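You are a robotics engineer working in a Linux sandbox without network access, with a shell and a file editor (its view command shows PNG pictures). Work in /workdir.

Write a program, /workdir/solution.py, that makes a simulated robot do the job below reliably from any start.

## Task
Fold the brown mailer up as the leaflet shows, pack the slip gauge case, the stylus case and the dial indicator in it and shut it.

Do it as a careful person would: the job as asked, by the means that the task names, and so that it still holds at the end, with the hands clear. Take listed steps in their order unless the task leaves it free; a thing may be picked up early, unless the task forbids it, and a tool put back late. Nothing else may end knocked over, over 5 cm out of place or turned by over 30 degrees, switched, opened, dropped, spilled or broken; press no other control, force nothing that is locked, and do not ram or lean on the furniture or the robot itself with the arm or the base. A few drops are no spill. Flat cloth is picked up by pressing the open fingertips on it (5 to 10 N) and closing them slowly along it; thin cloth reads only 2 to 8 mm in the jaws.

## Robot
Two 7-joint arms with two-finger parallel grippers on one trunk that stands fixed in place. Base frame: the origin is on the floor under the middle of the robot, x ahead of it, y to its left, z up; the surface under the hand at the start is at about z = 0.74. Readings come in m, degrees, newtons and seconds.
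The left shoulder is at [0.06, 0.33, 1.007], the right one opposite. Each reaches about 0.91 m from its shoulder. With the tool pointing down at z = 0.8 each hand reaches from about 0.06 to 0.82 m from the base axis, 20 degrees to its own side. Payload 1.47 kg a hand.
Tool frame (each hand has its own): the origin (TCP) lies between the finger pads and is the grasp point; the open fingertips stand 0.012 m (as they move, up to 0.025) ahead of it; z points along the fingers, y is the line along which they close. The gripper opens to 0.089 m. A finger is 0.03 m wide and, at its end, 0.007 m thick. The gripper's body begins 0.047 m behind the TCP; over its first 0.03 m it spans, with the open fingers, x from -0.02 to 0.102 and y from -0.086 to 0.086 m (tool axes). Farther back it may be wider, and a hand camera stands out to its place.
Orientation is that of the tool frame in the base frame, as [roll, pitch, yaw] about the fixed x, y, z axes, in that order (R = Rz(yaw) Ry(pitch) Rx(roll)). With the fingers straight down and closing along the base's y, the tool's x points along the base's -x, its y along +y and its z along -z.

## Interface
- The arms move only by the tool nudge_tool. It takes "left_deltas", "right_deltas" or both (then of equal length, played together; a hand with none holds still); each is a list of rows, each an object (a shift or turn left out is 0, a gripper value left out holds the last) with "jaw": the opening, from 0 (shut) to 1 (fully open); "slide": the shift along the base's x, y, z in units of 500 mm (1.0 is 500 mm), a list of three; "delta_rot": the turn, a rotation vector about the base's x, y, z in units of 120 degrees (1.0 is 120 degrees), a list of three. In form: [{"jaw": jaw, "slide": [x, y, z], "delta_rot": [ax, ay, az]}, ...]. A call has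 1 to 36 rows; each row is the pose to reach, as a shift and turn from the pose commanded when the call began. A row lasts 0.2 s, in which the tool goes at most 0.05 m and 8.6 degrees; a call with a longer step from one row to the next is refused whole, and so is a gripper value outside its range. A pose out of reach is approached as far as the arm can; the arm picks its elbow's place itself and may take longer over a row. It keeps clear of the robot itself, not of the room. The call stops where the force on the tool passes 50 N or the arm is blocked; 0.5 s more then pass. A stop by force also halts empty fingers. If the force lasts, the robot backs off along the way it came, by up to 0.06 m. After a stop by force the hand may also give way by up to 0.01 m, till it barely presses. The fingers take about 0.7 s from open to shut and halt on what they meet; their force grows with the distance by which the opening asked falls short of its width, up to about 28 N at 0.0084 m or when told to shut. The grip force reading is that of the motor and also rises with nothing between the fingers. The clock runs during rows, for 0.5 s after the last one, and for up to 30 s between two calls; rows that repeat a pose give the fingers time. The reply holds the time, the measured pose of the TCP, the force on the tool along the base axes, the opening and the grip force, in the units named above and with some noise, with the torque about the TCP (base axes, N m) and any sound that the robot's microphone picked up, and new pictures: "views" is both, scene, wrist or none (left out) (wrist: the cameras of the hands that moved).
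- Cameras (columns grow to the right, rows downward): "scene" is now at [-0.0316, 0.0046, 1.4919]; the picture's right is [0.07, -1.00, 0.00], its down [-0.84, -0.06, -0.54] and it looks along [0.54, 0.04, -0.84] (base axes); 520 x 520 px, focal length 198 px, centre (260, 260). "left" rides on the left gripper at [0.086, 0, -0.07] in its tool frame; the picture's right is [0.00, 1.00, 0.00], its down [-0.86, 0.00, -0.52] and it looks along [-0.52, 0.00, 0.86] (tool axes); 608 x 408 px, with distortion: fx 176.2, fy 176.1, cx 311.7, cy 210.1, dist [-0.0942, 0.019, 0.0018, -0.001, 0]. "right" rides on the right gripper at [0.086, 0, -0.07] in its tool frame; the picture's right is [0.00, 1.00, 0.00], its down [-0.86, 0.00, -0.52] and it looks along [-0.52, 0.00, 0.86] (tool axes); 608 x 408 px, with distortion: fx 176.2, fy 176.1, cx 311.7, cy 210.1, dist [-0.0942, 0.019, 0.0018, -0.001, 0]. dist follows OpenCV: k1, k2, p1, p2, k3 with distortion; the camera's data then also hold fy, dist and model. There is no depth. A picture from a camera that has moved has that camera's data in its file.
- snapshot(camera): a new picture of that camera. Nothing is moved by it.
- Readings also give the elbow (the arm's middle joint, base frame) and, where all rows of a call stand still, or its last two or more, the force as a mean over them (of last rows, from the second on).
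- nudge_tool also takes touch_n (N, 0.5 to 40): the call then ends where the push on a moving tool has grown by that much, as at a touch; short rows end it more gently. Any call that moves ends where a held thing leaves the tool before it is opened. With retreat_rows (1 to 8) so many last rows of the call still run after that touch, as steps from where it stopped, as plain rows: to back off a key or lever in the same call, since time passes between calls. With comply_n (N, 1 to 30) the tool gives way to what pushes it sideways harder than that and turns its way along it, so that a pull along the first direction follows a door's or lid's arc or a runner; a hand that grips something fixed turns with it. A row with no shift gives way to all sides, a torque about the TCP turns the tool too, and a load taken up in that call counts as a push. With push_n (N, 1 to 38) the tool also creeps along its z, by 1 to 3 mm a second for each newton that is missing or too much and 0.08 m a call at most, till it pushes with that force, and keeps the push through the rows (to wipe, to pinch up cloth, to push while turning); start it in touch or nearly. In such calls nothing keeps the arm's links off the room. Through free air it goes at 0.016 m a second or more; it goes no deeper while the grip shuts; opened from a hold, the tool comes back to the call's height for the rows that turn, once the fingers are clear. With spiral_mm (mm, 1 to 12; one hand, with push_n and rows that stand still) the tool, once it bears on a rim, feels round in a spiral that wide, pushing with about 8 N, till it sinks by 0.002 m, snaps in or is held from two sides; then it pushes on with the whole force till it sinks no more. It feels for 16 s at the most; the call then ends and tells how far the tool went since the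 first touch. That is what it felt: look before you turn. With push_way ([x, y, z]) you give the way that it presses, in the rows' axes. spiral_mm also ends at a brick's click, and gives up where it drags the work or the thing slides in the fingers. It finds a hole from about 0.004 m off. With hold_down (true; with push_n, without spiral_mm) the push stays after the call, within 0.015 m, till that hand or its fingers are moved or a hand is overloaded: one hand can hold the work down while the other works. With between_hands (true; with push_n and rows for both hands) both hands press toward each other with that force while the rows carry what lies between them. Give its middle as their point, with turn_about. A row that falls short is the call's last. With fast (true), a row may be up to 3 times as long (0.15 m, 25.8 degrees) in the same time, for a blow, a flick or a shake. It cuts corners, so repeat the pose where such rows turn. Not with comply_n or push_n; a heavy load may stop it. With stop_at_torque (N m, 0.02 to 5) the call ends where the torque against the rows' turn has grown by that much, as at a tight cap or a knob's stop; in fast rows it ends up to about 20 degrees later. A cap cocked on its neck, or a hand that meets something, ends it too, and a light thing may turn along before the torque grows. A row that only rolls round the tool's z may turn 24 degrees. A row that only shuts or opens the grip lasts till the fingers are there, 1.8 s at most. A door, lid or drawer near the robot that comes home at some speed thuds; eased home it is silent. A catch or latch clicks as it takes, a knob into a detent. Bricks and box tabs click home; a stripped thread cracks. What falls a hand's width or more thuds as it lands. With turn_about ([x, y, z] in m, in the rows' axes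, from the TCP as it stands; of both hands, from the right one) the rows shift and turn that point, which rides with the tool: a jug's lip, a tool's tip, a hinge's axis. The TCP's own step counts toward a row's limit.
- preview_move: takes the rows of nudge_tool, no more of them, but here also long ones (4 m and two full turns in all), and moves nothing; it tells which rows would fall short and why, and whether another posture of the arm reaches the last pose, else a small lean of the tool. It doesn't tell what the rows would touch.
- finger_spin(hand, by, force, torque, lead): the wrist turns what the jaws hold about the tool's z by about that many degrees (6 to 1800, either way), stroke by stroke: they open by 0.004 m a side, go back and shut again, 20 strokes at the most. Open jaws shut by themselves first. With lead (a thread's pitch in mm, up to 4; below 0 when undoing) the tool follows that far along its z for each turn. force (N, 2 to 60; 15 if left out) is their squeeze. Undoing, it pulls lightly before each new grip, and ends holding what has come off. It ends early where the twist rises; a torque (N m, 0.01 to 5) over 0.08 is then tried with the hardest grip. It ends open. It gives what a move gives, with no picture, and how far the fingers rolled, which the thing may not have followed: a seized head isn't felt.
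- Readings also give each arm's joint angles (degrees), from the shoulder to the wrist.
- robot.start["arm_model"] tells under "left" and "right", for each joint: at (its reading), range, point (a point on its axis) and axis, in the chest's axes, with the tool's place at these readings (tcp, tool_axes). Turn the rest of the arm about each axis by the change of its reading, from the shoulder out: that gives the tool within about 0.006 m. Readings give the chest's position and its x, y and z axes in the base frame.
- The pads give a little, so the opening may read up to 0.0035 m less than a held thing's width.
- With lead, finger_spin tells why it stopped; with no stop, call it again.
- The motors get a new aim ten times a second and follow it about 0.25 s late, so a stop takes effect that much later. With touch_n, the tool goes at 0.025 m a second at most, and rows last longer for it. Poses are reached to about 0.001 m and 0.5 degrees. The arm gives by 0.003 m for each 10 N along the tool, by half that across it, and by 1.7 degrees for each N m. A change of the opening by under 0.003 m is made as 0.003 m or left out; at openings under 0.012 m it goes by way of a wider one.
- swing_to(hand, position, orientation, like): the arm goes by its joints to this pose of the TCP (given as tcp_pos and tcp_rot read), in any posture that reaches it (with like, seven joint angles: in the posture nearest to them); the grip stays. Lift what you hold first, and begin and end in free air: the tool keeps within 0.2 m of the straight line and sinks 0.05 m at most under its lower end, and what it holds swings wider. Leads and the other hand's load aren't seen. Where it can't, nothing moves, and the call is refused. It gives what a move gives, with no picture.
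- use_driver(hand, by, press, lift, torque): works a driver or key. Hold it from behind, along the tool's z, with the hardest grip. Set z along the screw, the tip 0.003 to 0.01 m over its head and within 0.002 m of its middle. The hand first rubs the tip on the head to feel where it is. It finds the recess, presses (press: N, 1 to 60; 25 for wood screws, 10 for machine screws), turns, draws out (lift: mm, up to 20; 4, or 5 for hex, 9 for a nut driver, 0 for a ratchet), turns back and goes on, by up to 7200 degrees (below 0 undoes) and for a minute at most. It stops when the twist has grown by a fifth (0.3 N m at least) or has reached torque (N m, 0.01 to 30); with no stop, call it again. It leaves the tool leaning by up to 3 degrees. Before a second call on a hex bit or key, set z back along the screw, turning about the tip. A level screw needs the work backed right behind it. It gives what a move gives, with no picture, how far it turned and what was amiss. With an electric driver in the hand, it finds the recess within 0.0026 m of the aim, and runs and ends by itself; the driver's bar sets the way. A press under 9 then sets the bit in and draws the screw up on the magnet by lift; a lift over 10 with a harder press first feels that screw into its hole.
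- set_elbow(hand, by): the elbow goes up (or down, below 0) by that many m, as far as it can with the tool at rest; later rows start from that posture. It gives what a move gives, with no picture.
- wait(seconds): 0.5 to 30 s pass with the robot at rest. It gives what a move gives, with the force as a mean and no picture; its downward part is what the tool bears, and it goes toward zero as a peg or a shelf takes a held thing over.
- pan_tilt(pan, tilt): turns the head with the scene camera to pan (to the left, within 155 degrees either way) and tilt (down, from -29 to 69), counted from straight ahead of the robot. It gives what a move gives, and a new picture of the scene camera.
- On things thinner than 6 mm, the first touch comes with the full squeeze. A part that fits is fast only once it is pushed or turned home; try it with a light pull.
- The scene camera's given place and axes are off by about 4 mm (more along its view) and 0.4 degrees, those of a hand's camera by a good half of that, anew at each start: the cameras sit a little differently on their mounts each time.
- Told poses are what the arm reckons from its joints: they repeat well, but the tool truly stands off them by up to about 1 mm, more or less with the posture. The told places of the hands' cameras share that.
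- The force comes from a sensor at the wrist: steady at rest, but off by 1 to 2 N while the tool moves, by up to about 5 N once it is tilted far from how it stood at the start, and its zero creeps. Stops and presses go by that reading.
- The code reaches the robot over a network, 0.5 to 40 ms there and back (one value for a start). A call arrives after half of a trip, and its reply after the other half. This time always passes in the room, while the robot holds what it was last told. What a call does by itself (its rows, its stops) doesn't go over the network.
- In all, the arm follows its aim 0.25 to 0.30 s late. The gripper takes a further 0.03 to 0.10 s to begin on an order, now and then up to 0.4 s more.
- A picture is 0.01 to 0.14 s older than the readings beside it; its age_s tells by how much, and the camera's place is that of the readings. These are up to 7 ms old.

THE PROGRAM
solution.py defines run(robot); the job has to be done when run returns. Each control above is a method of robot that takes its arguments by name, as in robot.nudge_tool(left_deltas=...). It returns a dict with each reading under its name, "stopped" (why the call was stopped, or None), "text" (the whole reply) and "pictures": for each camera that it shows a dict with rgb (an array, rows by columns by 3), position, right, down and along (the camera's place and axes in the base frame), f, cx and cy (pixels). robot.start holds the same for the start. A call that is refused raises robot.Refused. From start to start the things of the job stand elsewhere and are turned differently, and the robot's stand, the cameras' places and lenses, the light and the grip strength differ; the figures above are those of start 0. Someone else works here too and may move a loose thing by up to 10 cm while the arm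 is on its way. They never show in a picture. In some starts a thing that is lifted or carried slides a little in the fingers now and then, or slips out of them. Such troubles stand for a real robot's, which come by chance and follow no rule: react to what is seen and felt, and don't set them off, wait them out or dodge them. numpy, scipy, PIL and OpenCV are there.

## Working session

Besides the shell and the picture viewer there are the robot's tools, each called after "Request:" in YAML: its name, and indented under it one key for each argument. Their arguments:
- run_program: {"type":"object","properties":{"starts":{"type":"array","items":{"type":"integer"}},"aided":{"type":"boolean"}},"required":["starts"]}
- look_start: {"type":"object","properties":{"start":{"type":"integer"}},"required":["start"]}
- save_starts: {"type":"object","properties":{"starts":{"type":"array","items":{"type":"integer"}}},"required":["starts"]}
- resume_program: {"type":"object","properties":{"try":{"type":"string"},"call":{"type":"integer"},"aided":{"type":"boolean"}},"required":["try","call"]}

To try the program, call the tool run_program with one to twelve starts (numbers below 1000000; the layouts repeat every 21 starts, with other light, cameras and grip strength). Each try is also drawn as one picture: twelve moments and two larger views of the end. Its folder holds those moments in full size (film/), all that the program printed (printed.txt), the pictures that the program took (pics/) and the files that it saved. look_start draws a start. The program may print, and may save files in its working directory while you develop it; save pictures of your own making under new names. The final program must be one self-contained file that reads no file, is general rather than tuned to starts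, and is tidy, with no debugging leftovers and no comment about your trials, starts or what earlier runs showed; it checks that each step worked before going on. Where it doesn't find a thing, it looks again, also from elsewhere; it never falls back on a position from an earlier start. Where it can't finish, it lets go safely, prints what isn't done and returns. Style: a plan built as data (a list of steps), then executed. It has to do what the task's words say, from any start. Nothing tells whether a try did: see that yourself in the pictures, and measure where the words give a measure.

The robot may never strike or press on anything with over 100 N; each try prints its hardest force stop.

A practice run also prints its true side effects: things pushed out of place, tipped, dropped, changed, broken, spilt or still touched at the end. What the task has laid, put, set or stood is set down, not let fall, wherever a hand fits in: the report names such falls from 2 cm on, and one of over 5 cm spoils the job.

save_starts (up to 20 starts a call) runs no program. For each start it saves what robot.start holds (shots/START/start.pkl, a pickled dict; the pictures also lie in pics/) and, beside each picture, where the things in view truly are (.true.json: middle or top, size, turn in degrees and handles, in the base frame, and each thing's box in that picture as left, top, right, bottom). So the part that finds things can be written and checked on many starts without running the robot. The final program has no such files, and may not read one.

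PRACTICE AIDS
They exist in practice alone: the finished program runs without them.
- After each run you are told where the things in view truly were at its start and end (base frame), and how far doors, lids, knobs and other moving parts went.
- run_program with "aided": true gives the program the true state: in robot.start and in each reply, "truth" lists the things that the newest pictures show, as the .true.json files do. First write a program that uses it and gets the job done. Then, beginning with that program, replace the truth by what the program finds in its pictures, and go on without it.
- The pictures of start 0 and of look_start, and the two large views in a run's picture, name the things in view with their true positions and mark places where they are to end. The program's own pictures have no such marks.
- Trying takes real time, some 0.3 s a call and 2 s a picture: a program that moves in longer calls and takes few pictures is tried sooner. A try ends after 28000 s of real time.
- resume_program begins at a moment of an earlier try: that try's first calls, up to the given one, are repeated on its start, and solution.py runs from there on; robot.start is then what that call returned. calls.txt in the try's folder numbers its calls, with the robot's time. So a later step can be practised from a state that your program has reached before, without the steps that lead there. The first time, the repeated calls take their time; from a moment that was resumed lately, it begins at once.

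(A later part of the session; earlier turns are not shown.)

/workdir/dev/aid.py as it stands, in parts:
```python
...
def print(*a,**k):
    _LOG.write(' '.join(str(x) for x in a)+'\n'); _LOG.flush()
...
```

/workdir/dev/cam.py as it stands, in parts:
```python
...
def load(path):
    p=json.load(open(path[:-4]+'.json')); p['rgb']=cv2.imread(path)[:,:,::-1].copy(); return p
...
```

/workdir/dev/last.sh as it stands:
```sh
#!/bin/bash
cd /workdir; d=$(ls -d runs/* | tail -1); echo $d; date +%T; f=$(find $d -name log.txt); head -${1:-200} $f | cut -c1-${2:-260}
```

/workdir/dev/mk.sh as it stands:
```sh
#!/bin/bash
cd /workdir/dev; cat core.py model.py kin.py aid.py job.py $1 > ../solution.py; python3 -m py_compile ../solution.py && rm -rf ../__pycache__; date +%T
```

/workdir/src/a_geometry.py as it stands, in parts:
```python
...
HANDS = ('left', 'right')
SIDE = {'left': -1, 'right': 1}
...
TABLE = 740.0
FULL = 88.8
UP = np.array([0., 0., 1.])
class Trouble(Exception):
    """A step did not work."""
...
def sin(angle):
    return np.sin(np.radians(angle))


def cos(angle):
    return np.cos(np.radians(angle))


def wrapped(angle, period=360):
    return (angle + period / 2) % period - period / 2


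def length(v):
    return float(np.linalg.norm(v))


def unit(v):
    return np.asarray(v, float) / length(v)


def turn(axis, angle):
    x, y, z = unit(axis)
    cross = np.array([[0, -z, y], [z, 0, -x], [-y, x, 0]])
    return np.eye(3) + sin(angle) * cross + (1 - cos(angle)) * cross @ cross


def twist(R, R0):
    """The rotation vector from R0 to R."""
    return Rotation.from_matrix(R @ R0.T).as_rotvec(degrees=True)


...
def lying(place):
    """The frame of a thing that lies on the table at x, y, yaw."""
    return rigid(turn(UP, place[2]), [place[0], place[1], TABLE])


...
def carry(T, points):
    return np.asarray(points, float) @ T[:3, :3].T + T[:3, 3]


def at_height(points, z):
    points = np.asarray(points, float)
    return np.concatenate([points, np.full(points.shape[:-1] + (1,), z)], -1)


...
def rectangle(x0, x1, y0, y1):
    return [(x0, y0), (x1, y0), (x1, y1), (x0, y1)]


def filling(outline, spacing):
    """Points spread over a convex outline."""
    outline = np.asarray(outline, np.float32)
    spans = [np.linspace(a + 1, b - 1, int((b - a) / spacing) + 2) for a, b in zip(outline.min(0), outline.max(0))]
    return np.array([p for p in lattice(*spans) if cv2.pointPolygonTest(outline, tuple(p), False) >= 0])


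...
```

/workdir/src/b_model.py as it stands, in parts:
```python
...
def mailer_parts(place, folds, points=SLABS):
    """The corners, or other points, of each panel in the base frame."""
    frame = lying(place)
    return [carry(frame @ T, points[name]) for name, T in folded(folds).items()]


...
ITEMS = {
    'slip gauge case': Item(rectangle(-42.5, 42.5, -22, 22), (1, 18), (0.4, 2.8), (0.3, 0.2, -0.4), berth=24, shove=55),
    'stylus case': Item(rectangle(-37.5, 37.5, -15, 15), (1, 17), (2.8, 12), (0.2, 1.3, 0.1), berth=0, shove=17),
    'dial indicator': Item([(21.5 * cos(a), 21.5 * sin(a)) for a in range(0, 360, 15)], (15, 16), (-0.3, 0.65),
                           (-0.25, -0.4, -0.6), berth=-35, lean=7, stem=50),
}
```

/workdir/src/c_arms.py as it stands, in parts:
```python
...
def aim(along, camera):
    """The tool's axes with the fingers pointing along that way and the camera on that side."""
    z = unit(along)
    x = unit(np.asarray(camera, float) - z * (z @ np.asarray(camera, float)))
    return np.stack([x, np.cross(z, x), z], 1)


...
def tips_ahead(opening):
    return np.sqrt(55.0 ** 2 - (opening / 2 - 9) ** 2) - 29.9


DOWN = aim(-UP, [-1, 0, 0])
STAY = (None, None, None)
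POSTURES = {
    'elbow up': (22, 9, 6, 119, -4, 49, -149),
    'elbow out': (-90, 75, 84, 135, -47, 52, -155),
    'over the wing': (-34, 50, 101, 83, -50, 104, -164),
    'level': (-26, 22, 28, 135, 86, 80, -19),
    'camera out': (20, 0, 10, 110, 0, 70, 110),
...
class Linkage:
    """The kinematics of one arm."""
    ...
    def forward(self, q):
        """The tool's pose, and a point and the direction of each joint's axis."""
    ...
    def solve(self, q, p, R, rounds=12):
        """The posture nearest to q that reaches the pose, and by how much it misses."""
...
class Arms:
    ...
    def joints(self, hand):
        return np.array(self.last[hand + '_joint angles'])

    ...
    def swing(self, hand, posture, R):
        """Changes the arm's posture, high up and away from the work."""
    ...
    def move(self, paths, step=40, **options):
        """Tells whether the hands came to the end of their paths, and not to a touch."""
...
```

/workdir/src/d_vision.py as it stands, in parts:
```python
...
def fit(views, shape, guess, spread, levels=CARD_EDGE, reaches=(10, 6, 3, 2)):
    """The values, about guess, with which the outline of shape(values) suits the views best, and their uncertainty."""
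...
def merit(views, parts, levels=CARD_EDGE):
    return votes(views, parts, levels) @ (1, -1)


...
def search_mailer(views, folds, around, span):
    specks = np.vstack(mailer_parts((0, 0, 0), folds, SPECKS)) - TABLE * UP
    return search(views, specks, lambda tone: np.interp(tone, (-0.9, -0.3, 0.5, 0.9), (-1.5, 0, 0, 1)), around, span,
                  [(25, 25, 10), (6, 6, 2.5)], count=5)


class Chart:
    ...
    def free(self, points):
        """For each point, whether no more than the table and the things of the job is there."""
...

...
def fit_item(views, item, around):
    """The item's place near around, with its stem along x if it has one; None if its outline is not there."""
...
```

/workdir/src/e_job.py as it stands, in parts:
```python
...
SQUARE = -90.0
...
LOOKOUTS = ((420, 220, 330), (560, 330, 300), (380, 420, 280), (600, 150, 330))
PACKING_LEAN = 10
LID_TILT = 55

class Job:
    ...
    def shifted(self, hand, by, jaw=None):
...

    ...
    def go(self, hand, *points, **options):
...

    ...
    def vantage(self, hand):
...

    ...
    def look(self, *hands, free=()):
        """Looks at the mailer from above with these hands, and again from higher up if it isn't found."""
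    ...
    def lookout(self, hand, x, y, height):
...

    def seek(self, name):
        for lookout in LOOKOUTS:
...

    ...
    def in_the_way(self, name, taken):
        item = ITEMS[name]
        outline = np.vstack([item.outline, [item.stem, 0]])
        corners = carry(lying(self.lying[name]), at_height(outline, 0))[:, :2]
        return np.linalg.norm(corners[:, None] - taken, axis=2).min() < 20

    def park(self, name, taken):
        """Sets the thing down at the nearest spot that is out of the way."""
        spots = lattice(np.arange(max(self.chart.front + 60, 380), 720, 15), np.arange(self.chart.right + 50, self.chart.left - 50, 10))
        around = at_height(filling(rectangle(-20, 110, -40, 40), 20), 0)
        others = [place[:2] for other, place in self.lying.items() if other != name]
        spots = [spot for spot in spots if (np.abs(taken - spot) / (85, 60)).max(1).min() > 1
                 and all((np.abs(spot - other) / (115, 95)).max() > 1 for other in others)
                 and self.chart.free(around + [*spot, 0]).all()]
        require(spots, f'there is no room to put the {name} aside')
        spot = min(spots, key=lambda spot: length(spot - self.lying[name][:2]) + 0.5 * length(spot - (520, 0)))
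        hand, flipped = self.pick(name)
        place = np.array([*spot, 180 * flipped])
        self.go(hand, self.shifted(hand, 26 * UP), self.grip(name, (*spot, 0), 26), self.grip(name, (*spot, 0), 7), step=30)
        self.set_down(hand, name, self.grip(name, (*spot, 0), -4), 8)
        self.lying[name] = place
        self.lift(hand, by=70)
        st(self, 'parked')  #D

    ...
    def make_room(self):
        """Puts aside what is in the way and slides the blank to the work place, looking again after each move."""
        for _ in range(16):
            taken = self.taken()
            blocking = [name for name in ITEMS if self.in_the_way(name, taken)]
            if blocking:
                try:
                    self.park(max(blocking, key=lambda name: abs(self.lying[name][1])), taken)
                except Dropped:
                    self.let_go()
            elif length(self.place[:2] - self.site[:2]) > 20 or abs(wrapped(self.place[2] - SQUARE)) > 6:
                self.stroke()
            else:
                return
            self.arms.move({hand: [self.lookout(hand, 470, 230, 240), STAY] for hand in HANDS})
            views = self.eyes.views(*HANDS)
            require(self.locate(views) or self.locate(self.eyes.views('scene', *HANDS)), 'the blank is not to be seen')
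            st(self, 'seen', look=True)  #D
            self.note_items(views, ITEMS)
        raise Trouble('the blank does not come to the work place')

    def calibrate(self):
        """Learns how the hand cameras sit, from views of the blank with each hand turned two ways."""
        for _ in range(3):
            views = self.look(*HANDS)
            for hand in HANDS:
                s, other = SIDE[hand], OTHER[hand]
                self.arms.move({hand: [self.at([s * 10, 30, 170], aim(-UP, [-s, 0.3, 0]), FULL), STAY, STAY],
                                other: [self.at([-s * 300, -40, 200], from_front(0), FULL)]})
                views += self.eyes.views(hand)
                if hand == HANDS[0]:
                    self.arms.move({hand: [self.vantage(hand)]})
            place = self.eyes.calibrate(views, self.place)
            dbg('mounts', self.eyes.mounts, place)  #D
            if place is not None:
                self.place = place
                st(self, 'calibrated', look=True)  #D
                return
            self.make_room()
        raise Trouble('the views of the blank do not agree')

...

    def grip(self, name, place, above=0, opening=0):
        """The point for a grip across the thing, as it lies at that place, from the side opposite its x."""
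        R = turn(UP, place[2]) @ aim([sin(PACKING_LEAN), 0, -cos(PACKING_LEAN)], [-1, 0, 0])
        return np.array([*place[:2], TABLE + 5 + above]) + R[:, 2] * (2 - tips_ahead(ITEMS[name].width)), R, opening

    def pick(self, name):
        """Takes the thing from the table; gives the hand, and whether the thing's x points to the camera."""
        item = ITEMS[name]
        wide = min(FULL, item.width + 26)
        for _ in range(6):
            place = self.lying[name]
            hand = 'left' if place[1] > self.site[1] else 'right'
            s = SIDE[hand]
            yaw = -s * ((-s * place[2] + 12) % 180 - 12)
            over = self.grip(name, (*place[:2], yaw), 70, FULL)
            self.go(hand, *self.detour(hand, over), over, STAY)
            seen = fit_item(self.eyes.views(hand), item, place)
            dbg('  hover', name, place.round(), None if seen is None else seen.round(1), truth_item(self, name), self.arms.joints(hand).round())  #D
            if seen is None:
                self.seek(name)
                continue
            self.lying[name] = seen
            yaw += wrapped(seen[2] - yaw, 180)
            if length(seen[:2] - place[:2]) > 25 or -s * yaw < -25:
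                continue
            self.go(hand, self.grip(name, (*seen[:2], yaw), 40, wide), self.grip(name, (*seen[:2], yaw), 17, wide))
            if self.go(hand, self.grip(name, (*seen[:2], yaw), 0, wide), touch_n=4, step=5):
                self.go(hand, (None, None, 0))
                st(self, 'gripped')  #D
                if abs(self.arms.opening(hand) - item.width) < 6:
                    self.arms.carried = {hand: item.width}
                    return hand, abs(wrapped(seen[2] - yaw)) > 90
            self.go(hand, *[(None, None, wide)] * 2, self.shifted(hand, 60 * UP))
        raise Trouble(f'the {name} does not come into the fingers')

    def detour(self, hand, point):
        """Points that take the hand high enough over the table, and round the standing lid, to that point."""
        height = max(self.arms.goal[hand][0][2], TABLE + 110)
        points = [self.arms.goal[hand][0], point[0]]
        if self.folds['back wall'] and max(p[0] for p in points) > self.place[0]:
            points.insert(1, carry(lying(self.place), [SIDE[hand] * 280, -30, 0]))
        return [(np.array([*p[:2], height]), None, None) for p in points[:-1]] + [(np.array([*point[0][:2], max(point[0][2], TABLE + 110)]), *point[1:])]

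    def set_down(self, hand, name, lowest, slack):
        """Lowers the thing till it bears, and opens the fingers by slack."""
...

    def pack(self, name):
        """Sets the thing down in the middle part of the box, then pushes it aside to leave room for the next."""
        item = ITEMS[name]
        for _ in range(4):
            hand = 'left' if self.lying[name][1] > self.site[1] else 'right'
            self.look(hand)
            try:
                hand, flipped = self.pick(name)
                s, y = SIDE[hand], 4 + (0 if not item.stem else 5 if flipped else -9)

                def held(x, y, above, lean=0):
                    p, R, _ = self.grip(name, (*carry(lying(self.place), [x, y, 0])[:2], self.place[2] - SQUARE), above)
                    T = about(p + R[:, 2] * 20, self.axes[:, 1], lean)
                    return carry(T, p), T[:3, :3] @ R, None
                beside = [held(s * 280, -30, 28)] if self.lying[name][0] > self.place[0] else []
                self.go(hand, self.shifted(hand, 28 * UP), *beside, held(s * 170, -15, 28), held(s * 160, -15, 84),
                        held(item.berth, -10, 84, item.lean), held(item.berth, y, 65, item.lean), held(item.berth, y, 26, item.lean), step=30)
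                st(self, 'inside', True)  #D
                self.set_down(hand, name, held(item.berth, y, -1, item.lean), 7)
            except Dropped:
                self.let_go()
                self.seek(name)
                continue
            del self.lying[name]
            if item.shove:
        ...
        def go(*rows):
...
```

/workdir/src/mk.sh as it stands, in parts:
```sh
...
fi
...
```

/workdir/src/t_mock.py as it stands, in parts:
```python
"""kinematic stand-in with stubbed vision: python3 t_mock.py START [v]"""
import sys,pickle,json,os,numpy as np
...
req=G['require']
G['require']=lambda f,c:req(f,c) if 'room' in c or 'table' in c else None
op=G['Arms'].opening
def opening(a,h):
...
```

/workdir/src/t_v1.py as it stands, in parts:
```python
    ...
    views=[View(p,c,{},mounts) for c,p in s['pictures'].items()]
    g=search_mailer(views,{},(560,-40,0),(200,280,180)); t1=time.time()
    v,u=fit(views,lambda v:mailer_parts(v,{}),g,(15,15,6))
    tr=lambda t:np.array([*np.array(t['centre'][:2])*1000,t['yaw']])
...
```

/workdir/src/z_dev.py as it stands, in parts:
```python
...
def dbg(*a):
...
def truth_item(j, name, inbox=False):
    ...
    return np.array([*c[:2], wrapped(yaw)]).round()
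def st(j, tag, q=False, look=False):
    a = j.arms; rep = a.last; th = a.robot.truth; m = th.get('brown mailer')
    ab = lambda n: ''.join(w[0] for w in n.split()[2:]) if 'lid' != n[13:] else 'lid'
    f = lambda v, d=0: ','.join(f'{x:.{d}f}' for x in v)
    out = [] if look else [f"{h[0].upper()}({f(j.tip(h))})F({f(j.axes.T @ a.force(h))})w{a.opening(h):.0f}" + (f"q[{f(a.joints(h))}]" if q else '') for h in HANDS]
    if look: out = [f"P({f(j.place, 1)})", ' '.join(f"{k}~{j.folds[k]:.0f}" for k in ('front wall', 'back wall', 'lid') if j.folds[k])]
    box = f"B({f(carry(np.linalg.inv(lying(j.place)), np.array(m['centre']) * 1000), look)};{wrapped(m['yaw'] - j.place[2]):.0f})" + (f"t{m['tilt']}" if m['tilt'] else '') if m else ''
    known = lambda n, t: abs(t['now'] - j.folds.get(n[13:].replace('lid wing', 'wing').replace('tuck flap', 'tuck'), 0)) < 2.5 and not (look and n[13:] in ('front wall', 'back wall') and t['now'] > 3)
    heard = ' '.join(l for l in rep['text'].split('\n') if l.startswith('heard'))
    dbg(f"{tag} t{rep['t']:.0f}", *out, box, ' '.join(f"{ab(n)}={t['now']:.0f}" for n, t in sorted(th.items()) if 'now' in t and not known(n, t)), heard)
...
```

```bash
cd /workdir/src; python3 - <<'EOF'
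import re
s=open('e_job.py').read()
def rep(a,b):
    global s
    assert s.count(a)==1,(s.count(a),a)
    s=s.replace(a,b)
rep("""        around = at_height(filling(rectangle(-20, 110, -40, 40), 20), 0)
        others = [place[:2] for other, place in self.lying.items() if other != name]
        spots = [spot for spot in spots if (np.abs(taken - spot) / (85, 60)).max(1).min() > 1
                 and all((np.abs(spot - other) / (115, 95)).max() > 1 for other in others)
                 and self.chart.free(around + [*spot, 0]).all()]
""","""        around = at_height(filling(rectangle(-45, 90, -45, 45), 15), 0)
        others = [place[:2] for other, place in self.lying.items() if other != name]
        spots = [spot for spot in spots if np.linalg.norm(taken - spot, axis=1).min() > 68
                 and all(length(spot - other) > 115 for other in others) and self.chart.free(around + [*spot, 0]).all()]
""")
rep("""        place = np.array([*spot, 180 * flipped])
        self.go(hand, self.shifted(hand, 26 * UP), self.grip(name, (*spot, 0), 26), self.grip(name, (*spot, 0), 7), step=30)
        self.set_down(hand, name, self.grip(name, (*spot, 0), -4), 8)
        self.lying[name] = place
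""","""        place = np.array([*spot, -SIDE[hand] * 55])
        self.go(hand, self.shifted(hand, 26 * UP), *self.round_to(hand, self.grip(name, place, 26)), self.grip(name, place, 7), step=30)
        self.set_down(hand, name, self.grip(name, place, -4), 8)
        self.lying[name] = place + (0, 0, 180 * flipped)
""")
rep("""            yaw = -s * ((-s * place[2] + 12) % 180 - 12)
            over = self.grip(name, (*place[:2], yaw), 70, FULL)
            self.go(hand, *self.detour(hand, over), over, STAY)
""","""            arm = np.degrees(np.arctan2(*(place[:2] - self.arms.links[hand].points[1, :2])[::-1]))
            yaw = arm - s * (110 + wrapped(-s * (place[2] - arm) - 110, 180))
            self.go(hand, *self.detour(hand, self.grip(name, (*place[:2], yaw), 70, FULL)), STAY)
""")
rep("""or -s * yaw < -25:""","""or -s * (yaw - arm) < 10:""")
rep("""        points = [self.arms.goal[hand][0], point[0]]
        if self.folds['back wall'] and max(p[0] for p in points) > self.place[0]:
            points.insert(1, carry(lying(self.place), [SIDE[hand] * 280, -30, 0]))
        return [(np.array([*p[:2], height]), None, None) for p in points[:-1]] + [(np.array([*point[0][:2], max(point[0][2], TABLE + 110)]), *point[1:])]
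""","""        points = [self.arms.goal[hand][0]]
        if self.folds['back wall'] and max(points[0][0], point[0][0]) > self.place[0]:
            points.append(carry(lying(self.place), [SIDE[hand] * 280, -30, 0]))
        over = np.array([*point[0][:2], max(point[0][2], TABLE + 110)]), *point[1:]
        return [(np.array([*p[:2], height]), None, None) for p in points] + self.round_to(hand, over) + [point]

    def round_to(self, hand, point):
        \"\"\"Points that take the hand to that point, turning the way that keeps the wrist off its stop.\"\"\"
        p, R = self.arms.goal[hand]
        midway = (np.array([*(p + point[0])[:2] / 2, point[0][2]]), turn(UP, -SIDE[hand] * 100) @ DOWN, None)
        return [midway, point] if length(twist(point[1], R)) > 140 else [point]
""")
rep("""                beside = [held(s * 280, -30, 28)] if self.lying[name][0] > self.place[0] else []
                self.go(hand, self.shifted(hand, 28 * UP), *beside, held(s * 170, -15, 28), held(s * 160, -15, 84),
""","""                self.go(hand, self.shifted(hand, 28 * UP), *self.round_to(hand, held(s * 260, -30, 28)), held(s * 170, -15, 28), held(s * 160, -15, 84),
""")
rep("""            self.arms.move({hand: [self.lookout(hand, 470, 230, 240), STAY] for hand in HANDS})
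""","""            self.arms.move({hand: [*self.round_to(hand, self.lookout(hand, 470, 230, 240)), STAY] for hand in HANDS})
""")
rep("""        for _ in range(3):
            views = self.look(*HANDS)
            for hand in HANDS:
                s, other""","""        for _ in range(3):
            for hand in HANDS:
                self.arms.swing(hand, 'elbow up', self.vantage(hand)[1])
            views = self.look(*HANDS)
            for hand in HANDS:
                s, other""")
open('e_job.py','w').write(s)
t=open('t_mock.py').read()
t=t.replace("if 'room' in c or 'table' in c else None","if 'room' in c or 'table' in c or 'short' in c else None")
open('t_mock.py','w').write(t)
EOF
./mk.sh; seq 0 19 | timeout 300 xargs -P2 -I{} sh -c 'timeout 40 python3 t_mock.py {} 2>&1 | tail -3 | grep -v "^The mailer is\|^Not done" | cut -c1-230'
```

```text
11:55:59
1 [583. -14. -20.] [495. -10. -90.] 368 t435 c221 p40 dial[488 444] styl[ 608 -466] slip[ 488 -476] S S lim:2rq7 lim:23lq7
0 [456. -12. -80.] [495. -10. -90.] 324 t424 c215 p38 dial[489 444] slip[ 414 -476] styl[ 579 -476] S lim:2rq7 lim:23lq7
2 [ 531. -120.  -57.] [495. -10. -90.] 368 t441 c221 p40 styl[ 608 -468] dial[698 422] slip[ 713 -518] S S lim:2rq7 lim:23lq7
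3 [ 568. -117. -140.] [475. -10. -90.] 268 t447 c227 p42 styl[ 470 -470] slip[ 590 -470] dial[410 440] S S S lim:2rq7 lim:7rq7 lim:23lq7
5 [533.  61. -72.] [495. -10. -90.] 312 t431 c212 p37 slip[ 470 -474] styl[ 590 -474] S S lim:2rq7 lim:23lq7
4 [517. 112.  45.] [495. -10. -90.] 308 t457 c226 p42 dial[470 446] slip[ 515 -474] styl[ 635 -474] S S S lim:2rq7 lim:23lq7
6 [475. -25. -41.] [495. -10. -90.] 312 t434 c220 p40 slip[ 545 -474] dial[560 446] styl[ 425 -474] S S lim:2rq7 lim:23lq7
7 [460.  44. -85.] [495. -10. -90.] 316 t424 c216 p38 slip[ 470 -472] dial[560 438] styl[ 650 -472] S lim:2rq7 lim:23lq7
8 [460.  80. -57.] [495. -10. -90.] 264 t428 c212 p37 slip[ 380 -476] styl[ 530 -476] S S lim:2rq7 lim:23lq7
9 [ 468.  -32. -106.] [495. -10. -90.] 312 t424 c216 p38 dial[545 444] slip[ 485 -476] styl[ 680 -476] S lim:2rq7 lim:23lq7
10 [ 538.   50. -105.] [495. -10. -90.] 320 t426 c215 p38 dial[410 444] styl[ 560 -476] slip[ 410 -476] S lim:2rq7 lim:23lq7
11 [ 482. -116.  -82.] [495. -50. -90.] 364 t435 c216 p38 slip[ 649 -510] styl[ 529 -510] dial[589 400] S lim:2rq7 MISS:5lq3 lim:7lq1 lim:23lq7
12 [588.  67. 100.] [495. -10. -90.] 368 t451 c222 p41 slip[ 608 -472] styl[ 488 -472] S S S S lim:2rq7 lim:23lq7
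13 [ 443.  -80. -112.] [470. -60. -90.] 324 t433 c217 p38 slip[ 459 -520] styl[ 624 -520] dial[444 390] S lim:2rq7 lim:5lq3 lim:23lq7
Could not make room and slide the blank to the work place: the right hand fell short by 96 mm and 2 degrees.
14 [484.   7. -98.] [495. -10. -90.] 364 t29 c16 p9 dial[529 440] MISS:1rq4
15 [ 513. -210.  -37.] [480. -10. -90.] 316 t427 c207 p36 dial[560 440] lim:1rq7 S S S lim:2rq7 lim:7rq7 lim:23lq7
16 [472. -34. -62.] [495. -10. -90.] 320 t429 c217 p38 slip[ 470 -472] dial[560 438] styl[ 680 -472] S lim:2rq7 lim:23lq7
17 [558. -29. -78.] [495. -10. -90.] 416 t428 c215 p38 styl[ 701 -472] dial[716 278] slip[ 476 -472] S lim:2rq7 lim:23lq7
18 [676.  31.  91.] [495. -10. -90.] 416 t460 c231 p44 dial[716 332] slip[ 566 -468] styl[ 686 -468] S S S S lim:2rq7 lim:23lq7
19 [ 468.   47. -113.] [495. -10. -90.] 316 t431 c216 p38 dial[590 446] slip[ 515 -474] styl[ 635 -474] S lim:2rq7 lim:23lq7
```

```bash
cd /workdir/src; sed -i 's/other: \[self.at(\[-s \* 300, -40, 200\], from_front(0), FULL)\]/other: [self.at([-s * 300, -40, 200], from_front(0) @ turn(UP, -s * 35), FULL)]/' e_job.py; python3 - <<'EOF'
import json,numpy as np
for n in range(20):
    th={}
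    for c in ('scene','left','right'):
        for x in json.load(open(f'/workdir/shots/{n}/pics/000_{c}.true.json'))['things']: th[x['name']]=x
    print(n,*[f"{k[:4]}({t['centre'][0]*1000:.0f},{t['centre'][1]*1000:.0f},{t['yaw']:.0f})" for k,t in sorted(th.items()) if 'now' not in t])
EOF
```

```text
Traceback (most recent call last):
  File "<stdin>", line 6, in <module>
KeyError: 'centre'
```

```bash
cd /workdir/src; python3 - <<'EOF'
import json,numpy as np
for n in range(20):
    th={}
    for c in ('scene','left','right'):
        for x in json.load(open(f'/workdir/shots/{n}/pics/000_{c}.true.json'))['things']: th[x['name']]=x
    print(n,*[f"{k[:4]}({t['centre'][0]*1000:.0f},{t['centre'][1]*1000:.0f},{t['yaw']:.0f})" for k,t in sorted(th.items()) if 'now' not in t and 'centre' in t])
print({k:list(t) for k,t in th.items() if 'now' not in t})
EOF
```

```text
0 brow(456,-12,-80) dial(487,352,144) slip(395,-264,-12) styl(587,-245,27)
1 brow(583,-14,-20) dial(478,340,-24) slip(483,-229,106) styl(623,-306,90)
2 brow(531,-120,-57) dial(665,350,-178) slip(764,-301,99) styl(611,-393,36)
3 brow(568,-117,-140) dial(400,201,48) slip(354,-309,143) styl(469,-378,73)
4 brow(517,112,45) dial(465,409,56) slip(506,-218,51) styl(638,-210,12)
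5 brow(533,61,-72) dial(654,423,61) slip(455,-161,-162) styl(380,-51,-154)
6 brow(475,-25,-41) dial(562,285,18) slip(553,-343,88) styl(404,-259,49)
7 brow(460,44,-85) dial(582,280,108) slip(461,-330,128) styl(682,-268,-74)
8 brow(460,80,-57) dial(421,407,74) slip(344,-241,14) styl(541,-206,148)
9 brow(468,-32,-106) dial(556,395,161) slip(486,-341,-47) styl(707,-271,-86)
10 brow(538,50,-105) dial(404,350,21) slip(395,-307,161) styl(561,-338,43)
11 brow(482,-116,-82) dial(615,178,77) slip(650,-440,90) styl(662,-304,13)
12 brow(588,67,100) dial(559,422,74) slip(625,-296,166) styl(482,-221,147)
13 brow(443,-80,-112) dial(432,229,-171) slip(448,-427,70) styl(651,-335,172)
14 brow(484,7,-98) dial(523,336,-25) slip(777,-346,-138) styl(447,-288,-54)
15 brow(513,-210,-37) dial(588,229,53) slip(390,-479,18) styl(513,-457,-119)
16 brow(472,-34,-62) dial(566,279,-180) slip(474,-425,-122) styl(718,-181,-82)
17 brow(558,-29,-78) dial(614,320,42) slip(476,-322,85) styl(712,-361,-52)
18 brow(676,31,91) dial(644,370,126) slip(567,-349,-31) styl(521,-255,-136)
19 brow(468,47,-113) dial(599,403,37) slip(515,-344,-144) styl(626,-238,-114)
{'brown mailer': ['name', 'centre', 'size', 'yaw', 'tilt', 'foot_top_z', 'box'], 'slip gauge case': ['name', 'centre', 'size', 'yaw', 'tilt', 'foot_top_z', 'box'], 'brown mailer inside': ['name', 'top', 'size', 'yaw'], 'stylus case': ['name', 'centre', 'size', 'yaw', 'tilt', 'foot_top_z', 'box'], 'dial indicator': ['name', 'centre', 'size', 'yaw', 'tilt', 'foot_top_z', 'box']}
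```

```bash
cd /workdir/src; timeout 100 python3 - <<'EOF'
import pickle
for f in ('a_geometry','b_model','c_arms'): exec(open(f+'.py').read())
np.set_printoptions(precision=0,suppress=True)
s=pickle.load(open('/workdir/shots/14/start.pkl','rb'))
K=Linkage(s,'right'); p,R,pts,ax=K.forward(np.array(s['right_joint angles'])); print(pts,p)
for z in (760,830,900):
  for lean in (-10,0,10,20,30):
    q=np.array(POSTURES['elbow up'],float); R=aim([sin(lean),0,-cos(lean)],[0,1,0])
    for x in range(450,1000,5):
        q,m=K.solve(q,np.array([x,-330.,z]),R,40)
        if m>.005 or q[3]<12: break
    print(z,lean,x,q)
EOF
```

```text
[[  60. -330. 1007.]
 [  60. -330. 1007.]
 [  20. -507. 1237.]
 [  61. -485. 1261.]
 [ 341. -284. 1329.]
 [ 341. -284. 1329.]
 [ 399. -234. 1232.]] [ 399. -234. 1083.]
760 -10 745 [  0.  77.  -2.  27.   2.  86. -90.]
760 0 790 [  0.  77.  -2.  29.   2.  74. -90.]
760 10 830 [  0.  79.  -1.  27.   1.  64. -90.]
760 20 870 [ -0.  78.  -0.  33.   0.  49. -90.]
760 30 900 [ -0.  81.   0.  32.  -1.  36. -90.]
830 -10 740 [  0.  71.  -2.  27.   2.  92. -90.]
830 0 785 [  0.  72.  -2.  27.   2.  81. -90.]
830 10 830 [  0.  72.  -1.  29.   1.  69. -90.]
830 20 870 [ -0.  73.  -0.  30.   0.  56. -90.]
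830 30 900 [ -0.  80.   1.  23.  -2.  47. -90.]
900 -10 730 [  0.  63.  -1.  30.   1.  97. -90.]
900 0 775 [  0.  64.  -1.  29.   1.  87. -90.]
900 10 820 [  0.  66.  -1.  29.   1.  75. -90.]
900 20 860 [ -0.  72.  -0.  21.   0.  67. -90.]
900 30 900 [ -0.  70.   1.  30.  -1.  50. -90.]
```

```bash
cd /workdir/src; python3 - <<'EOF'
s=open('e_job.py').read()
def rep(a,b):
    global s
    assert s.count(a)==1,(s.count(a),a)
    s=s.replace(a,b)
rep("""        return np.linalg.norm(corners[:, None] - taken, axis=2).min() < 20
""","""        return np.linalg.norm(corners[:, None] - taken, axis=2).min() < 20 or length(self.from_shoulder(self.lying[name])) > EASY_REACH

    def hand_for(self, place):
        return 'left' if place[1] > self.site[1] else 'right'

    def from_shoulder(self, place):
        return place[:2] - self.arms.links[self.hand_for(place)].points[1, :2]
""")
rep("""np.linalg.norm(taken - spot, axis=1).min() > 68
""","""np.linalg.norm(taken - spot, axis=1).min() > 68 and length(self.from_shoulder(spot)) < EASY_REACH - 15
""")
rep("""        hand, flipped = self.pick(name)
        place = np.array([*spot, -SIDE[hand] * 55])
        self.go(hand, self.shifted(hand, 26 * UP), *self.round_to(hand, self.grip(name, place, 26)), self.grip(name, place, 7), step=30)
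        self.set_down(hand, name, self.grip(name, place, -4), 8)
""","""        hand, flipped, lean = self.pick(name, outward=True)
        place = np.array([*spot, -SIDE[hand] * 55])
        above, near, lowest = (self.grip(name, place, lean, height) for height in (26, 7, -4))
        self.go(hand, self.shifted(hand, 26 * UP), *self.round_to(hand, above), near, step=30)
        self.set_down(hand, name, lowest, 8)
""")
a=s.index("    def grip(self"); b=s.index("    def detour(")
s=s[:a]+'''    def grip(self, name, place, lean, above=0, opening=0):
        """The point for a grip across the thing, as it lies at that place, with the camera opposite its x."""
        R = turn(UP, place[2]) @ aim([sin(lean), 0, -cos(lean)], [-1, 0, 0])
        return np.array([*place[:2], TABLE + 2.4 + 15 * abs(sin(lean)) + above]) + R[:, 2] * (2 - tips_ahead(ITEMS[name].width)), R, opening

    def pick(self, name, outward=False):
        """Takes the thing from the table, with the fingers leaning as for packing or else outward, for a longer reach.

        Gives the hand, whether the thing's x points to the camera, and the lean.
        """
        item = ITEMS[name]
        wide = min(FULL, item.width + 26)
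        for _ in range(6):
            place = self.lying[name]
            hand, arm = self.hand_for(place), self.from_shoulder(place)
            s, heading = SIDE[hand], np.degrees(np.arctan2(arm[1], arm[0]))
            yaw = heading - s * (110 + wrapped(-s * (place[2] - heading) - 110, 180))
            lean = np.interp(length(arm), (600, 700), (5, 18)) * cos(yaw - heading) if outward else PACKING_LEAN
            hover = place[:2] - unit(arm) * max(0, length(arm) - 690)
            self.go(hand, *self.detour(hand, self.grip(name, (*hover, yaw), lean, 70, FULL)), STAY)
            seen = fit_item(self.eyes.views(hand), item, place)
            dbg('  hover', name, place.round(), None if seen is None else seen.round(1), truth_item(self, name), self.arms.joints(hand).round())  #D
            if seen is None:
                self.seek(name)
                continue
            self.lying[name] = seen
            yaw += wrapped(seen[2] - yaw, 180)
            if length(seen[:2] - place[:2]) > 25 or -s * (yaw - heading) < 10:
                continue
            above, near, lowest = (self.grip(name, (*seen[:2], yaw), lean, height, wide) for height in (40, 17, 0))
            self.go(hand, above, near)
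            if self.go(hand, lowest, touch_n=4, step=5):
                self.go(hand, (None, None, 0))
                st(self, 'gripped')  #D
                if abs(self.arms.opening(hand) - item.width) < 6:
                    self.arms.carried = {hand: item.width}
                    return hand, abs(wrapped(seen[2] - yaw)) > 90, lean
            self.go(hand, *[(None, None, wide)] * 2, self.shifted(hand, 60 * UP))
        raise Trouble(f'the {name} does not come into the fingers')

'''+s[b:]
rep("""            hand = 'left' if self.lying[name][1] > self.site[1] else 'right'
            self.look(hand)
            try:
                hand, flipped = self.pick(name)
""","""            self.look(self.hand_for(self.lying[name]))
            try:
                hand, flipped, _ = self.pick(name)
""")
rep("self.place[2] - SQUARE), above)","self.place[2] - SQUARE), PACKING_LEAN, above)")
rep("PACKING_LEAN = 10\n","EASY_REACH = 650\nPACKING_LEAN = 10\n")
open('e_job.py','w').write(s)
t=open('t_v1.py').read()
t=t.replace("g=search_mailer(views,{},(560,-40,0),(200,280,180)); t1=time.time()\n    v,u=fit(views,lambda v:mailer_parts(v,{}),g,(15,15,6))","gs=list(search_mailer(views,{},(560,-40,0),(200,275,180))); t1=time.time()\n    v,u=max([fit(views,lambda v:mailer_parts(v,{}),g,(12,12,5)) for g in gs],key=lambda r:merit(views,mailer_parts(r[0],{})))")
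open('t_v1.py','w').write(t)
EOF
./mk.sh; echo 2 9 14 16 17 18 | tr ' ' '\n' | timeout 300 xargs -P2 -I{} sh -c 'timeout 40 python3 t_mock.py {} 2>&1 | tail -3 | grep -v "^The mailer is\|^Not done" | cut -c1-230'; timeout 200 python3 t_v1.py | cut -c1-150
```

```text
11:58:13
2 [ 531. -120.  -57.] [495. -10. -90.] 368 t438 c221 p40 styl[ 608 -468] dial[683 432] slip[ 488 -468] S S lim:23lq7
9 [ 468.  -32. -106.] [495. -10. -90.] 312 t423 c216 p38 dial[545 444] slip[ 485 -476] styl[ 665 -476] S lim:23lq7
14 [484.   7. -98.] [495. -10. -90.] 364 t424 c216 p38 dial[529 440] slip[ 679 -470] styl[ 454 -470] S lim:23lq7
16 [472. -34. -62.] [495. -10. -90.] 320 t428 c217 p38 slip[ 470 -472] dial[560 438] styl[ 665 -472] S lim:23lq7
17 [558. -29. -78.] [495. -10. -90.] 416 t426 c215 p38 styl[ 641 -472] dial[596 438] slip[ 476 -472] S lim:23lq7
18 [676.  31.  91.] [495. -10. -90.] 416 t459 c231 p44 dial[626 442] slip[ 566 -468] styl[ 476 -548] S S S S lim:23lq7
0 [ 1.  1. -0.] [277   5] 324 -656 752 0[ 0.4 -1.8  0.8] 0[ 1.2 -1.1  0. ] 0[ 0.4 -2.  -3. ] 1.9 1.0
1 [1.5 0.2 0.1] [334  10] 368 -656 756 0[ 3.7  0.3 -0. ] 0[ 2.5 -0.7  3.5] 0[ 2.3 -2.3 -3. ] 1.9 1.0
2 [-0.6 -1.  -0.1] [427   8] 368 -708 696 0[-0.1 -0.5  3.2] 0[-0.1 -0.3 -2. ] 0[ -1.3  -1.  -83. ] 1.6 1.0
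3 [ 1.2 -2.  -0.2] [458  14] 268 -760 664 0[-0.1 -1.  -0.1] 0[ 1.2 -1.7 -0.3] 0[-1.3  5.1  0. ] 1.6 1.0
4 [-2.7  1.8  0.5] [373  10] 308 -604 756 0[-1.3  2.2  0.4] 0[-5.6  1.7  1.1] 0[-2.7 -7.3  7. ] 1.6 1.0
5 [-4.2  0.   0.1] [350  19] 312 -604 756 0[-3.  -1.  -0.2] 0[-1.8 -1.3  0.5] 0[-4.7 -0.7 53. ] 1.6 0.9
6 [-2.9 -3.9  0.1] [363   5] 312 -604 756 0[-1.7 -1.4 -0.3] 0[-0.2 -2.4 -0.1] 0[-5.2 -6.6  0. ] 1.6 0.9
7 [ 1.4  1.3 -0.4] [520   6] 316 -712 712 0[ 3.1 -0.9  0.2] 0[ 3.8 -1.1  4. ] 0[1.2 3.4 0. ] 1.5 1.0
8 [-3.8  0.5  0. ] [447  20] 264 -656 744 0[-0.1 -2.   0.3] 0[ 0.1  0.1 -0.3] 0[-5.5 -0.2  1. ] 1.6 1.0
9 [ 1.1 -1.1 -0.4] [443  11] 312 -656 752 0[ 0.2 -0.9 -0.7] 0[ 0.2 -1.2  4.3] 0[-2.6  0.3 -2. ] 1.6 1.0
10 [ 0.1  1.1 -0.1] [428  10] 320 -656 744 0[ 1.  -2.7  0.2] 0[-0.2 -0.3  0.9] 0[ 2.3 -2.  -3. ] 1.6 0.9
11 [ 2.9 -3.3 -0.3] [378   7] 364 -760 596 0[ 0.4 -2.1 -1.2] 0[-0.9 -2.9 -0.7] 0[ 1.  -5.4  1. ] 1.6 1.0
12 [-0.9 -2.5  0. ] [402   7] 368 -612 756 0[ 1.4 -5.1 -1.9] 0[ 0.3 -2.5 -0.5] 0[-1.6 -2.6  1. ] 1.6 1.0
13 [ 2.4 -0.7  0. ] [454  19] 324 -760 592 0[2.  2.5 2.3] 0[-1.1  1.6 -1.9] 0[ 1.5 -3.6 -3. ] 1.7 1.0
14 [-1.2 -2.1 -0.1] [318   5] 364 -760 656 0[-2.  -3.  -1.3] 0[-1.5 -3.4 -2.1] 0[-0.9 -3.  -2. ] 1.6 1.0
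15 [-1.6 -2.7 -0.5] [401  12] 316 -760 604 0[-1.3 -4.6 -1. ] 0[ 0.2 -4.   0.7] 0[-2.5 -0.   1. ] 1.7 1.0
16 [-2.4 -0.4  0.1] [507  10] 320 -752 652 0[-3.3 -0.9  0.7] 0[-2.9  2.   1.8] 0[-2.6 -1.6 -6. ] 1.7 1.0
17 [ 0.7 -2.5 -0.2] [297  12] 416 -712 696 0[ 0.9 -2.5  2.5] 0[-1.2 -1.3 -1.2] 0[-0.6 -3.7  3. ] 1.6 1.1
18 [-1.4 -1.   0.3] [364   4] 416 -708 700 0[ 2.3 -0.9  0.4] 0[ 1.7 -1.4  0.4] 0[-2.2 -1.8 -6. ] 1.8 1.0
19 [-3.2 -0.5 -0.6] [292  40] 316 -604 756 0[-1.   2.9  2.6] 0[-3.  -1.7  0.3] 0[-0.2 -2.6 -1. ] 1.6 1.0
```

Request:
run_program:
  starts: [10]
  aided: true

```text
start 10: the program crashed; ended at 5 s after 6 calls; force stops 0; side effects: none; picture: runs/040_start10/film.png
truly, at the start (base frame, m): brown mailer middle [0.538, 0.05, 0.741], turned -105.0 degrees; slip gauge case middle [0.395, -0.307, 0.749], turned 161.0 degrees; brown mailer inside top [0.542, 0.049, 0.743], turned -105.0 degrees; stylus case middle [0.561, -0.338, 0.748], turned 43.0 degrees; dial indicator middle [0.404, 0.35, 0.748], turned 21.0 degrees; brown mailer right inner wall middle [0.485, -0.145, 0.741], turned to 0.0 degrees (shut 90.0, open 0.0); brown mailer right wall top middle [0.494, -0.111, 0.741], turned to 0.0 degrees (shut 90.0, open 0.0); brown mailer front wall middle [0.447, 0.075, 0.741], turned to 0.0 degrees (shut 90.0, open 0.0); brown mailer left front ear middle [0.48, 0.193, 0.741], turned to -0.0 degrees (shut 90.0, open 0.0); brown mailer right outer wall middle [0.504, -0.076, 0.741], turned to 0.0 degrees (shut 90.0, open 0.0); brown mailer right front ear middle [0.416, -0.044, 0.741], turned to -0.0 degrees (shut 90.0, open 0.0); brown mailer left outer wall middle [0.572, 0.177, 0.741], turned to 0.0 degrees (shut 90.0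, open 0.0); brown mailer left wall top middle [0.581, 0.211, 0.741], turned to 0.0 degrees (shut 90.0, open 0.0); brown mailer right back ear middle [0.595, -0.092, 0.741], turned to 0.0 degrees (shut 90.0, open 0.0); brown mailer left inner wall middle [0.59, 0.246, 0.741], turned to 0.0 degrees (shut 90.0, open 0.0); brown mailer back wall middle [0.629, 0.026, 0.741], turned to -0.0 degrees (shut 90.0, open 0.0)
truly, at the end (base frame, m): brown mailer middle [0.538, 0.05, 0.741], turned -105.0 degrees; slip gauge case middle [0.395, -0.307, 0.749], turned 161.0 degrees; brown mailer inside top [0.542, 0.049, 0.743], turned -105.0 degrees; stylus case middle [0.561, -0.338, 0.748], turned 43.0 degrees; dial indicator middle [0.404, 0.35, 0.748], turned 21.0 degrees; brown mailer left front ear middle [0.48, 0.193, 0.741], turned to -0.0 degrees (shut 90.0, open 0.0); brown mailer right inner wall middle [0.485, -0.145, 0.741], turned to 0.0 degrees (shut 90.0, open 0.0); brown mailer right wall top middle [0.494, -0.111, 0.741], turned to 0.0 degrees (shut 90.0, open 0.0); brown mailer front wall middle [0.447, 0.075, 0.741], turned to 0.0 degrees (shut 90.0, open 0.0); brown mailer left outer wall middle [0.572, 0.177, 0.741], turned to 0.0 degrees (shut 90.0, open 0.0); brown mailer left wall top middle [0.581, 0.211, 0.741], turned to 0.0 degrees (shut 90.0, open 0.0); brown mailer right outer wall middle [0.504, -0.076, 0.741], turned to 0.0 degrees (shut 90.0, open 0.0); brown mailer left inner wall middle [0.59, 0.246, 0.741], turned to 0.0 degrees (shut 90.0, open 0.0); brown mailer right front ear middle [0.416, -0.044, 0.741], turned to -0.0 degrees (shut 90.0, open 0.0); brown mailer right back ear middle [0.595, -0.092, 0.741], turned to 0.0 degrees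 (shut 90.0, open 0.0); brown mailer left back ear middle [0.659, 0.145, 0.741], turned to 0.0 degrees (shut 90.0, open 0.0)
truly, parts that move: brown mailer right inner wall turns from 90 (shut) to 0 (open) degrees: 0 at the start, 0 to 0 on the way, 0 at the end; brown mailer right wall top turns from 90 (shut) to 0 (open) degrees: 0 at the start, 0 to 0 on the way, 0 at the end; brown mailer front wall turns from 90 (shut) to 0 (open) degrees: 0 at the start, 0 to 0 on the way, 0 at the end; brown mailer left front ear turns from 90 (shut) to 0 (open) degrees: -0 at the start, -0 to -0 on the way, -0 at the end; brown mailer right outer wall turns from 90 (shut) to 0 (open) degrees: 0 at the start, 0 to 0 on the way, 0 at the end; brown mailer right front ear turns from 90 (shut) to 0 (open) degrees: -0 at the start, -0 to -0 on the way, -0 at the end; brown mailer left outer wall turns from 90 (shut) to 0 (open) degrees: 0 at the start, 0 to 0 on the way, 0 at the end; brown mailer left wall top turns from 90 (shut) to 0 (open) degrees: 0 at the start, 0 to 0 on the way, 0 at the end
Traceback (most recent call last):
  File "solution.py", line 1482, in run
    try: _run(Spy(robot))
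         ~~~~^^^^^^^^^^^^
  File "solution.py", line 1410, in run
    step(job, *arguments)
    ~~~~^^^^^^^^^^^^^^^^^
  File "solution.py", line 788, in survey
    st(self, 'surveyed', look=True)  #D
    ~~^^^^^^^^^^^^^^^^^^^^^^^^^^^^^
  File "solution.py", line 1458, in st
    box = f"B({f(carry(np.linalg.inv(lying(j.place)), np.array(m['centre']) * 1000), look)};{wrapped(m['yaw'] - j.place[2]):.0f})" + (f"t{m['tilt']}" if m['tilt'] else '') if m else ''
               ~^^^^^^^^^^^^^^^^^^^^^^^^^^^^^^^^^^^^^^^^^^^^^^^^^^^^^^^^^^^^^^^^^^^^^^^^^^
  File "solution.py", line 1455, in <lambda>
    f = lambda v, d=0: ','.join(f'{x:.{d}f}' for x in v)
                       ~~~~~~~~^^^^^^^^^^^^^^^^^^^^^^^^^
  File "solution.py", line 1455, in <genexpr>
    f = lambda v, d=0: ','.join(f'{x:.{d}f}' for x in v)
                                  ^^^^^^^^^
ValueError: Format specifier missing precision
```

```bash
/workdir/dev/last.sh 300 200
```

```text
runs/040_start10
12:00:43
== 0 find the blank and the things to pack call 0 t0 real 0
SWING left elbow up [  16.  -20.    1.  120.    0.   80. -148.] [  15.7  -20.     1.1  120.1    0.2   79.8 -148.1] 1.6 None
SWING right elbow up [  16.  -20.    1.  120.    0.   80. -148.] [  16.3  -20.     0.5  120.1    0.4   79.8 -148.3] 3.7 None
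  fit 5 [ 537.6   52.7 -104.8] [0.7 1.  0.2] 428 7
Traceback (most recent call last):
  File "solution.py", line 1482, in run
    try: _run(Spy(robot))
         ~~~~^^^^^^^^^^^^
  File "solution.py", line 1410, in run
    step(job, *arguments)
    ~~~~^^^^^^^^^^^^^^^^^
  File "solution.py", line 788, in survey
    st(self, 'surveyed', look=True)  #D
    ~~^^^^^^^^^^^^^^^^^^^^^^^^^^^^^
  File "solution.py", line 1458, in st
    box = f"B({f(carry(np.linalg.inv(lying(j.place)), np.array(m['centre']) * 1000), look)};{wrapped(m['yaw'] - j.place[2]):.0f})" + (f"t{m['tilt']}" if m['tilt'] else '') if m else ''
               ~^^^^^^^^^^^^^^^^^^^^^^^^^^^^^^^^^^^^^^^^^^^^^^^^^^^^^^^^^^^^^^^^^^^^^^^^^^
  File "solution.py", line 1455, in <lambda>
    f = lambda v, d=0: ','.join(f'{x:.{d}f}' for x in v)
                       ~~~~~~~~^^^^^^^^^^^^^^^^^^^^^^^^^
  File "solution.py", line 1455, in <genexpr>
    f = lambda v, d=0: ','.join(f'{x:.{d}f}' for x in v)
                                  ^^^^^^^^^
ValueError: Format specifier missing precision
```

```bash
cd /workdir/src; sed -i "s/f'{x:.{d}f}' for x in v/f'{x:.{int(d)}f}' for x in v/" z_dev.py; python3 - <<'EOF'
s=open('/workdir/src/z_dev.py').read()
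s=s.replace("def st(j, tag, q=False, look=False):\n","def st(*a, **k):\n    try: _st(*a, **k)\n    except Exception: dbg('st failed', traceback.format_exc()[-200:])\ndef _st(j, tag, q=False, look=False):\n")
open('/workdir/src/z_dev.py','w').write(s)
EOF
./mk.sh; cat ../runs/040*/calls.txt | cut -c1-200; ls ../runs/040* ../runs/040*/pics
```

```text
12:00:52
1 1.6 s swing_to
2 3.7 s swing_to
3 4.6 s nudge_tool
4 4.7 s snapshot
5 4.7 s snapshot
6 4.8 s snapshot
../runs/040_start10:
calls.txt
film
film.png
log.txt
pics
printed.txt
solution.py
states.txt
truths.txt

../runs/040_start10/pics:
000_left.json
000_left.png
000_right.json
000_right.png
000_scene.json
000_scene.png
004_scene.json
004_scene.png
005_left.json
005_left.png
006_right.json
006_right.png
```

Request:
run_program:
  starts: [10]
  aided: true

```text
start 10: the program ran to its end; ended at 320 s after 185 calls; force stops 0; side effects: none; picture: runs/041_start10/film.png
truly, at the start (base frame, m): brown mailer middle [0.538, 0.05, 0.741], turned -105.0 degrees; slip gauge case middle [0.395, -0.307, 0.749], turned 161.0 degrees; brown mailer inside top [0.542, 0.049, 0.743], turned -105.0 degrees; stylus case middle [0.561, -0.338, 0.748], turned 43.0 degrees; dial indicator middle [0.404, 0.35, 0.748], turned 21.0 degrees; brown mailer right inner wall middle [0.485, -0.145, 0.741], turned to 0.0 degrees (shut 90.0, open 0.0); brown mailer right wall top middle [0.494, -0.111, 0.741], turned to 0.0 degrees (shut 90.0, open 0.0); brown mailer front wall middle [0.447, 0.075, 0.741], turned to 0.0 degrees (shut 90.0, open 0.0); brown mailer left front ear middle [0.48, 0.193, 0.741], turned to -0.0 degrees (shut 90.0, open 0.0); brown mailer right outer wall middle [0.504, -0.076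, 0.741], turned to 0.0 degrees (shut 90.0, open 0.0); brown mailer right front ear middle [0.416, -0.044, 0.741], turned to -0.0 degrees (shut 90.0, open 0.0); brown mailer left outer wall middle [0.572, 0.177, 0.741], turned to 0.0 degrees (shut 90.0, open 0.0); brown mailer left wall top middle [0.581, 0.211, 0.741], turned to 0.0 degrees (shut 90.0, open 0.0); brown mailer right back ear middle [0.595, -0.092, 0.741], turned to 0.0 degrees (shut 90.0, open 0.0); brown mailer left inner wall middle [0.59, 0.246, 0.741], turned to 0.0 degrees (shut 90.0, open 0.0); brown mailer back wall middle [0.629, 0.026, 0.741], turned to -0.0 degrees (shut 90.0, open 0.0)
truly, at the end (base frame, m): brown mailer middle [0.494, -0.011, 0.741], turned -90.0 degrees; slip gauge case middle [0.41, -0.476, 0.749], turned 125.0 degrees; brown mailer inside top [0.498, -0.011, 0.743], turned -90.0 degrees; stylus case middle [0.56, -0.475, 0.748], turned 125.0 degrees; dial indicator middle [0.404, 0.435, 0.748], turned -35.0 degrees; brown mailer left lid wing middle [0.576, 0.101, 0.865], turned to -1.3 degrees (shut 90.0, open 0.0); brown mailer right inner wall middle [0.494, -0.14, 0.813], turned to 59.6 degrees (shut 90.0, open 0.0); brown mailer right lid wing middle [0.577, -0.122, 0.865], turned to -0.6 degrees (shut 90.0, open 0.0); brown mailer tuck flap middle [0.589, -0.011, 0.952], turned to -0.0 degrees (shut 90.0, open 0.0); brown mailer lid middle [0.576, -0.011, 0.865], turned to 2.3 degrees (shut 90.0, open 0.0); brown mailer right front ear middle [0.446, -0.107, 0.781], turned to 88.9 degrees (shut 90.0, open 0.0); brown mailer left front ear middle [0.446, 0.084, 0.781], turned to 90.1 degrees (shut 90.0, open 0.0); brown mailer right wall top middle [0.494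, -0.16, 0.786], turned to 33.5 degrees (shut 90.0, open 0.0); brown mailer left back ear middle [0.534, 0.084, 0.777], turned to 90.1 degrees (shut 90.0, open 0.0); brown mailer right back ear middle [0.535, -0.111, 0.777], turned to 79.0 degrees (shut 90.0, open 0.0); brown mailer right outer wall middle [0.494, -0.134, 0.762], turned to 39.6 degrees (shut 90.0, open 0.0)
truly, parts that move: brown mailer right inner wall turns from 90 (shut) to 0 (open) degrees: 0 at the start, 0 to 117.6 on the way, 59.6 at the end; brown mailer right wall top turns from 90 (shut) to 0 (open) degrees: 0 at the start, 0 to 69.4 on the way, 33.5 at the end; brown mailer front wall turns from 90 (shut) to 0 (open) degrees: 0 at the start, 0 to 135.2 on the way, 92 at the end; brown mailer left front ear turns from 90 (shut) to 0 (open) degrees: -0 at the start, -1.5 to 172 on the way, 90.1 at the end; brown mailer right outer wall turns from 90 (shut) to 0 (open) degrees: 0 at the start, 0 to 90.3 on the way, 39.6 at the end; brown mailer right front ear turns from 90 (shut) to 0 (open) degrees: -0 at the start, -1.3 to 172 on the way, 88.9 at the end; brown mailer left outer wall turns from 90 (shut) to 0 (open) degrees: 0 at the start, -0.3 to 8.4 on the way, 0.5 at the end; brown mailer left wall top turns from 90 (shut) to 0 (open) degrees: 0 at the start, -0.7 to 4.4 on the way, -0.1 at the end
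Could not click the right tabs home: the tabs of the right wall do not click home.
Not done: click the right tabs home; take hold of the right wall; let go of the left ears; roll the left wall over its ears; click the left tabs home; let go of the right wall; pack the slip gauge case; pack the stylus case; pack the dial indicator; set the box straight; fold the wings in; take hold of the tuck flap; fold the tuck flap; shut the lid.
```

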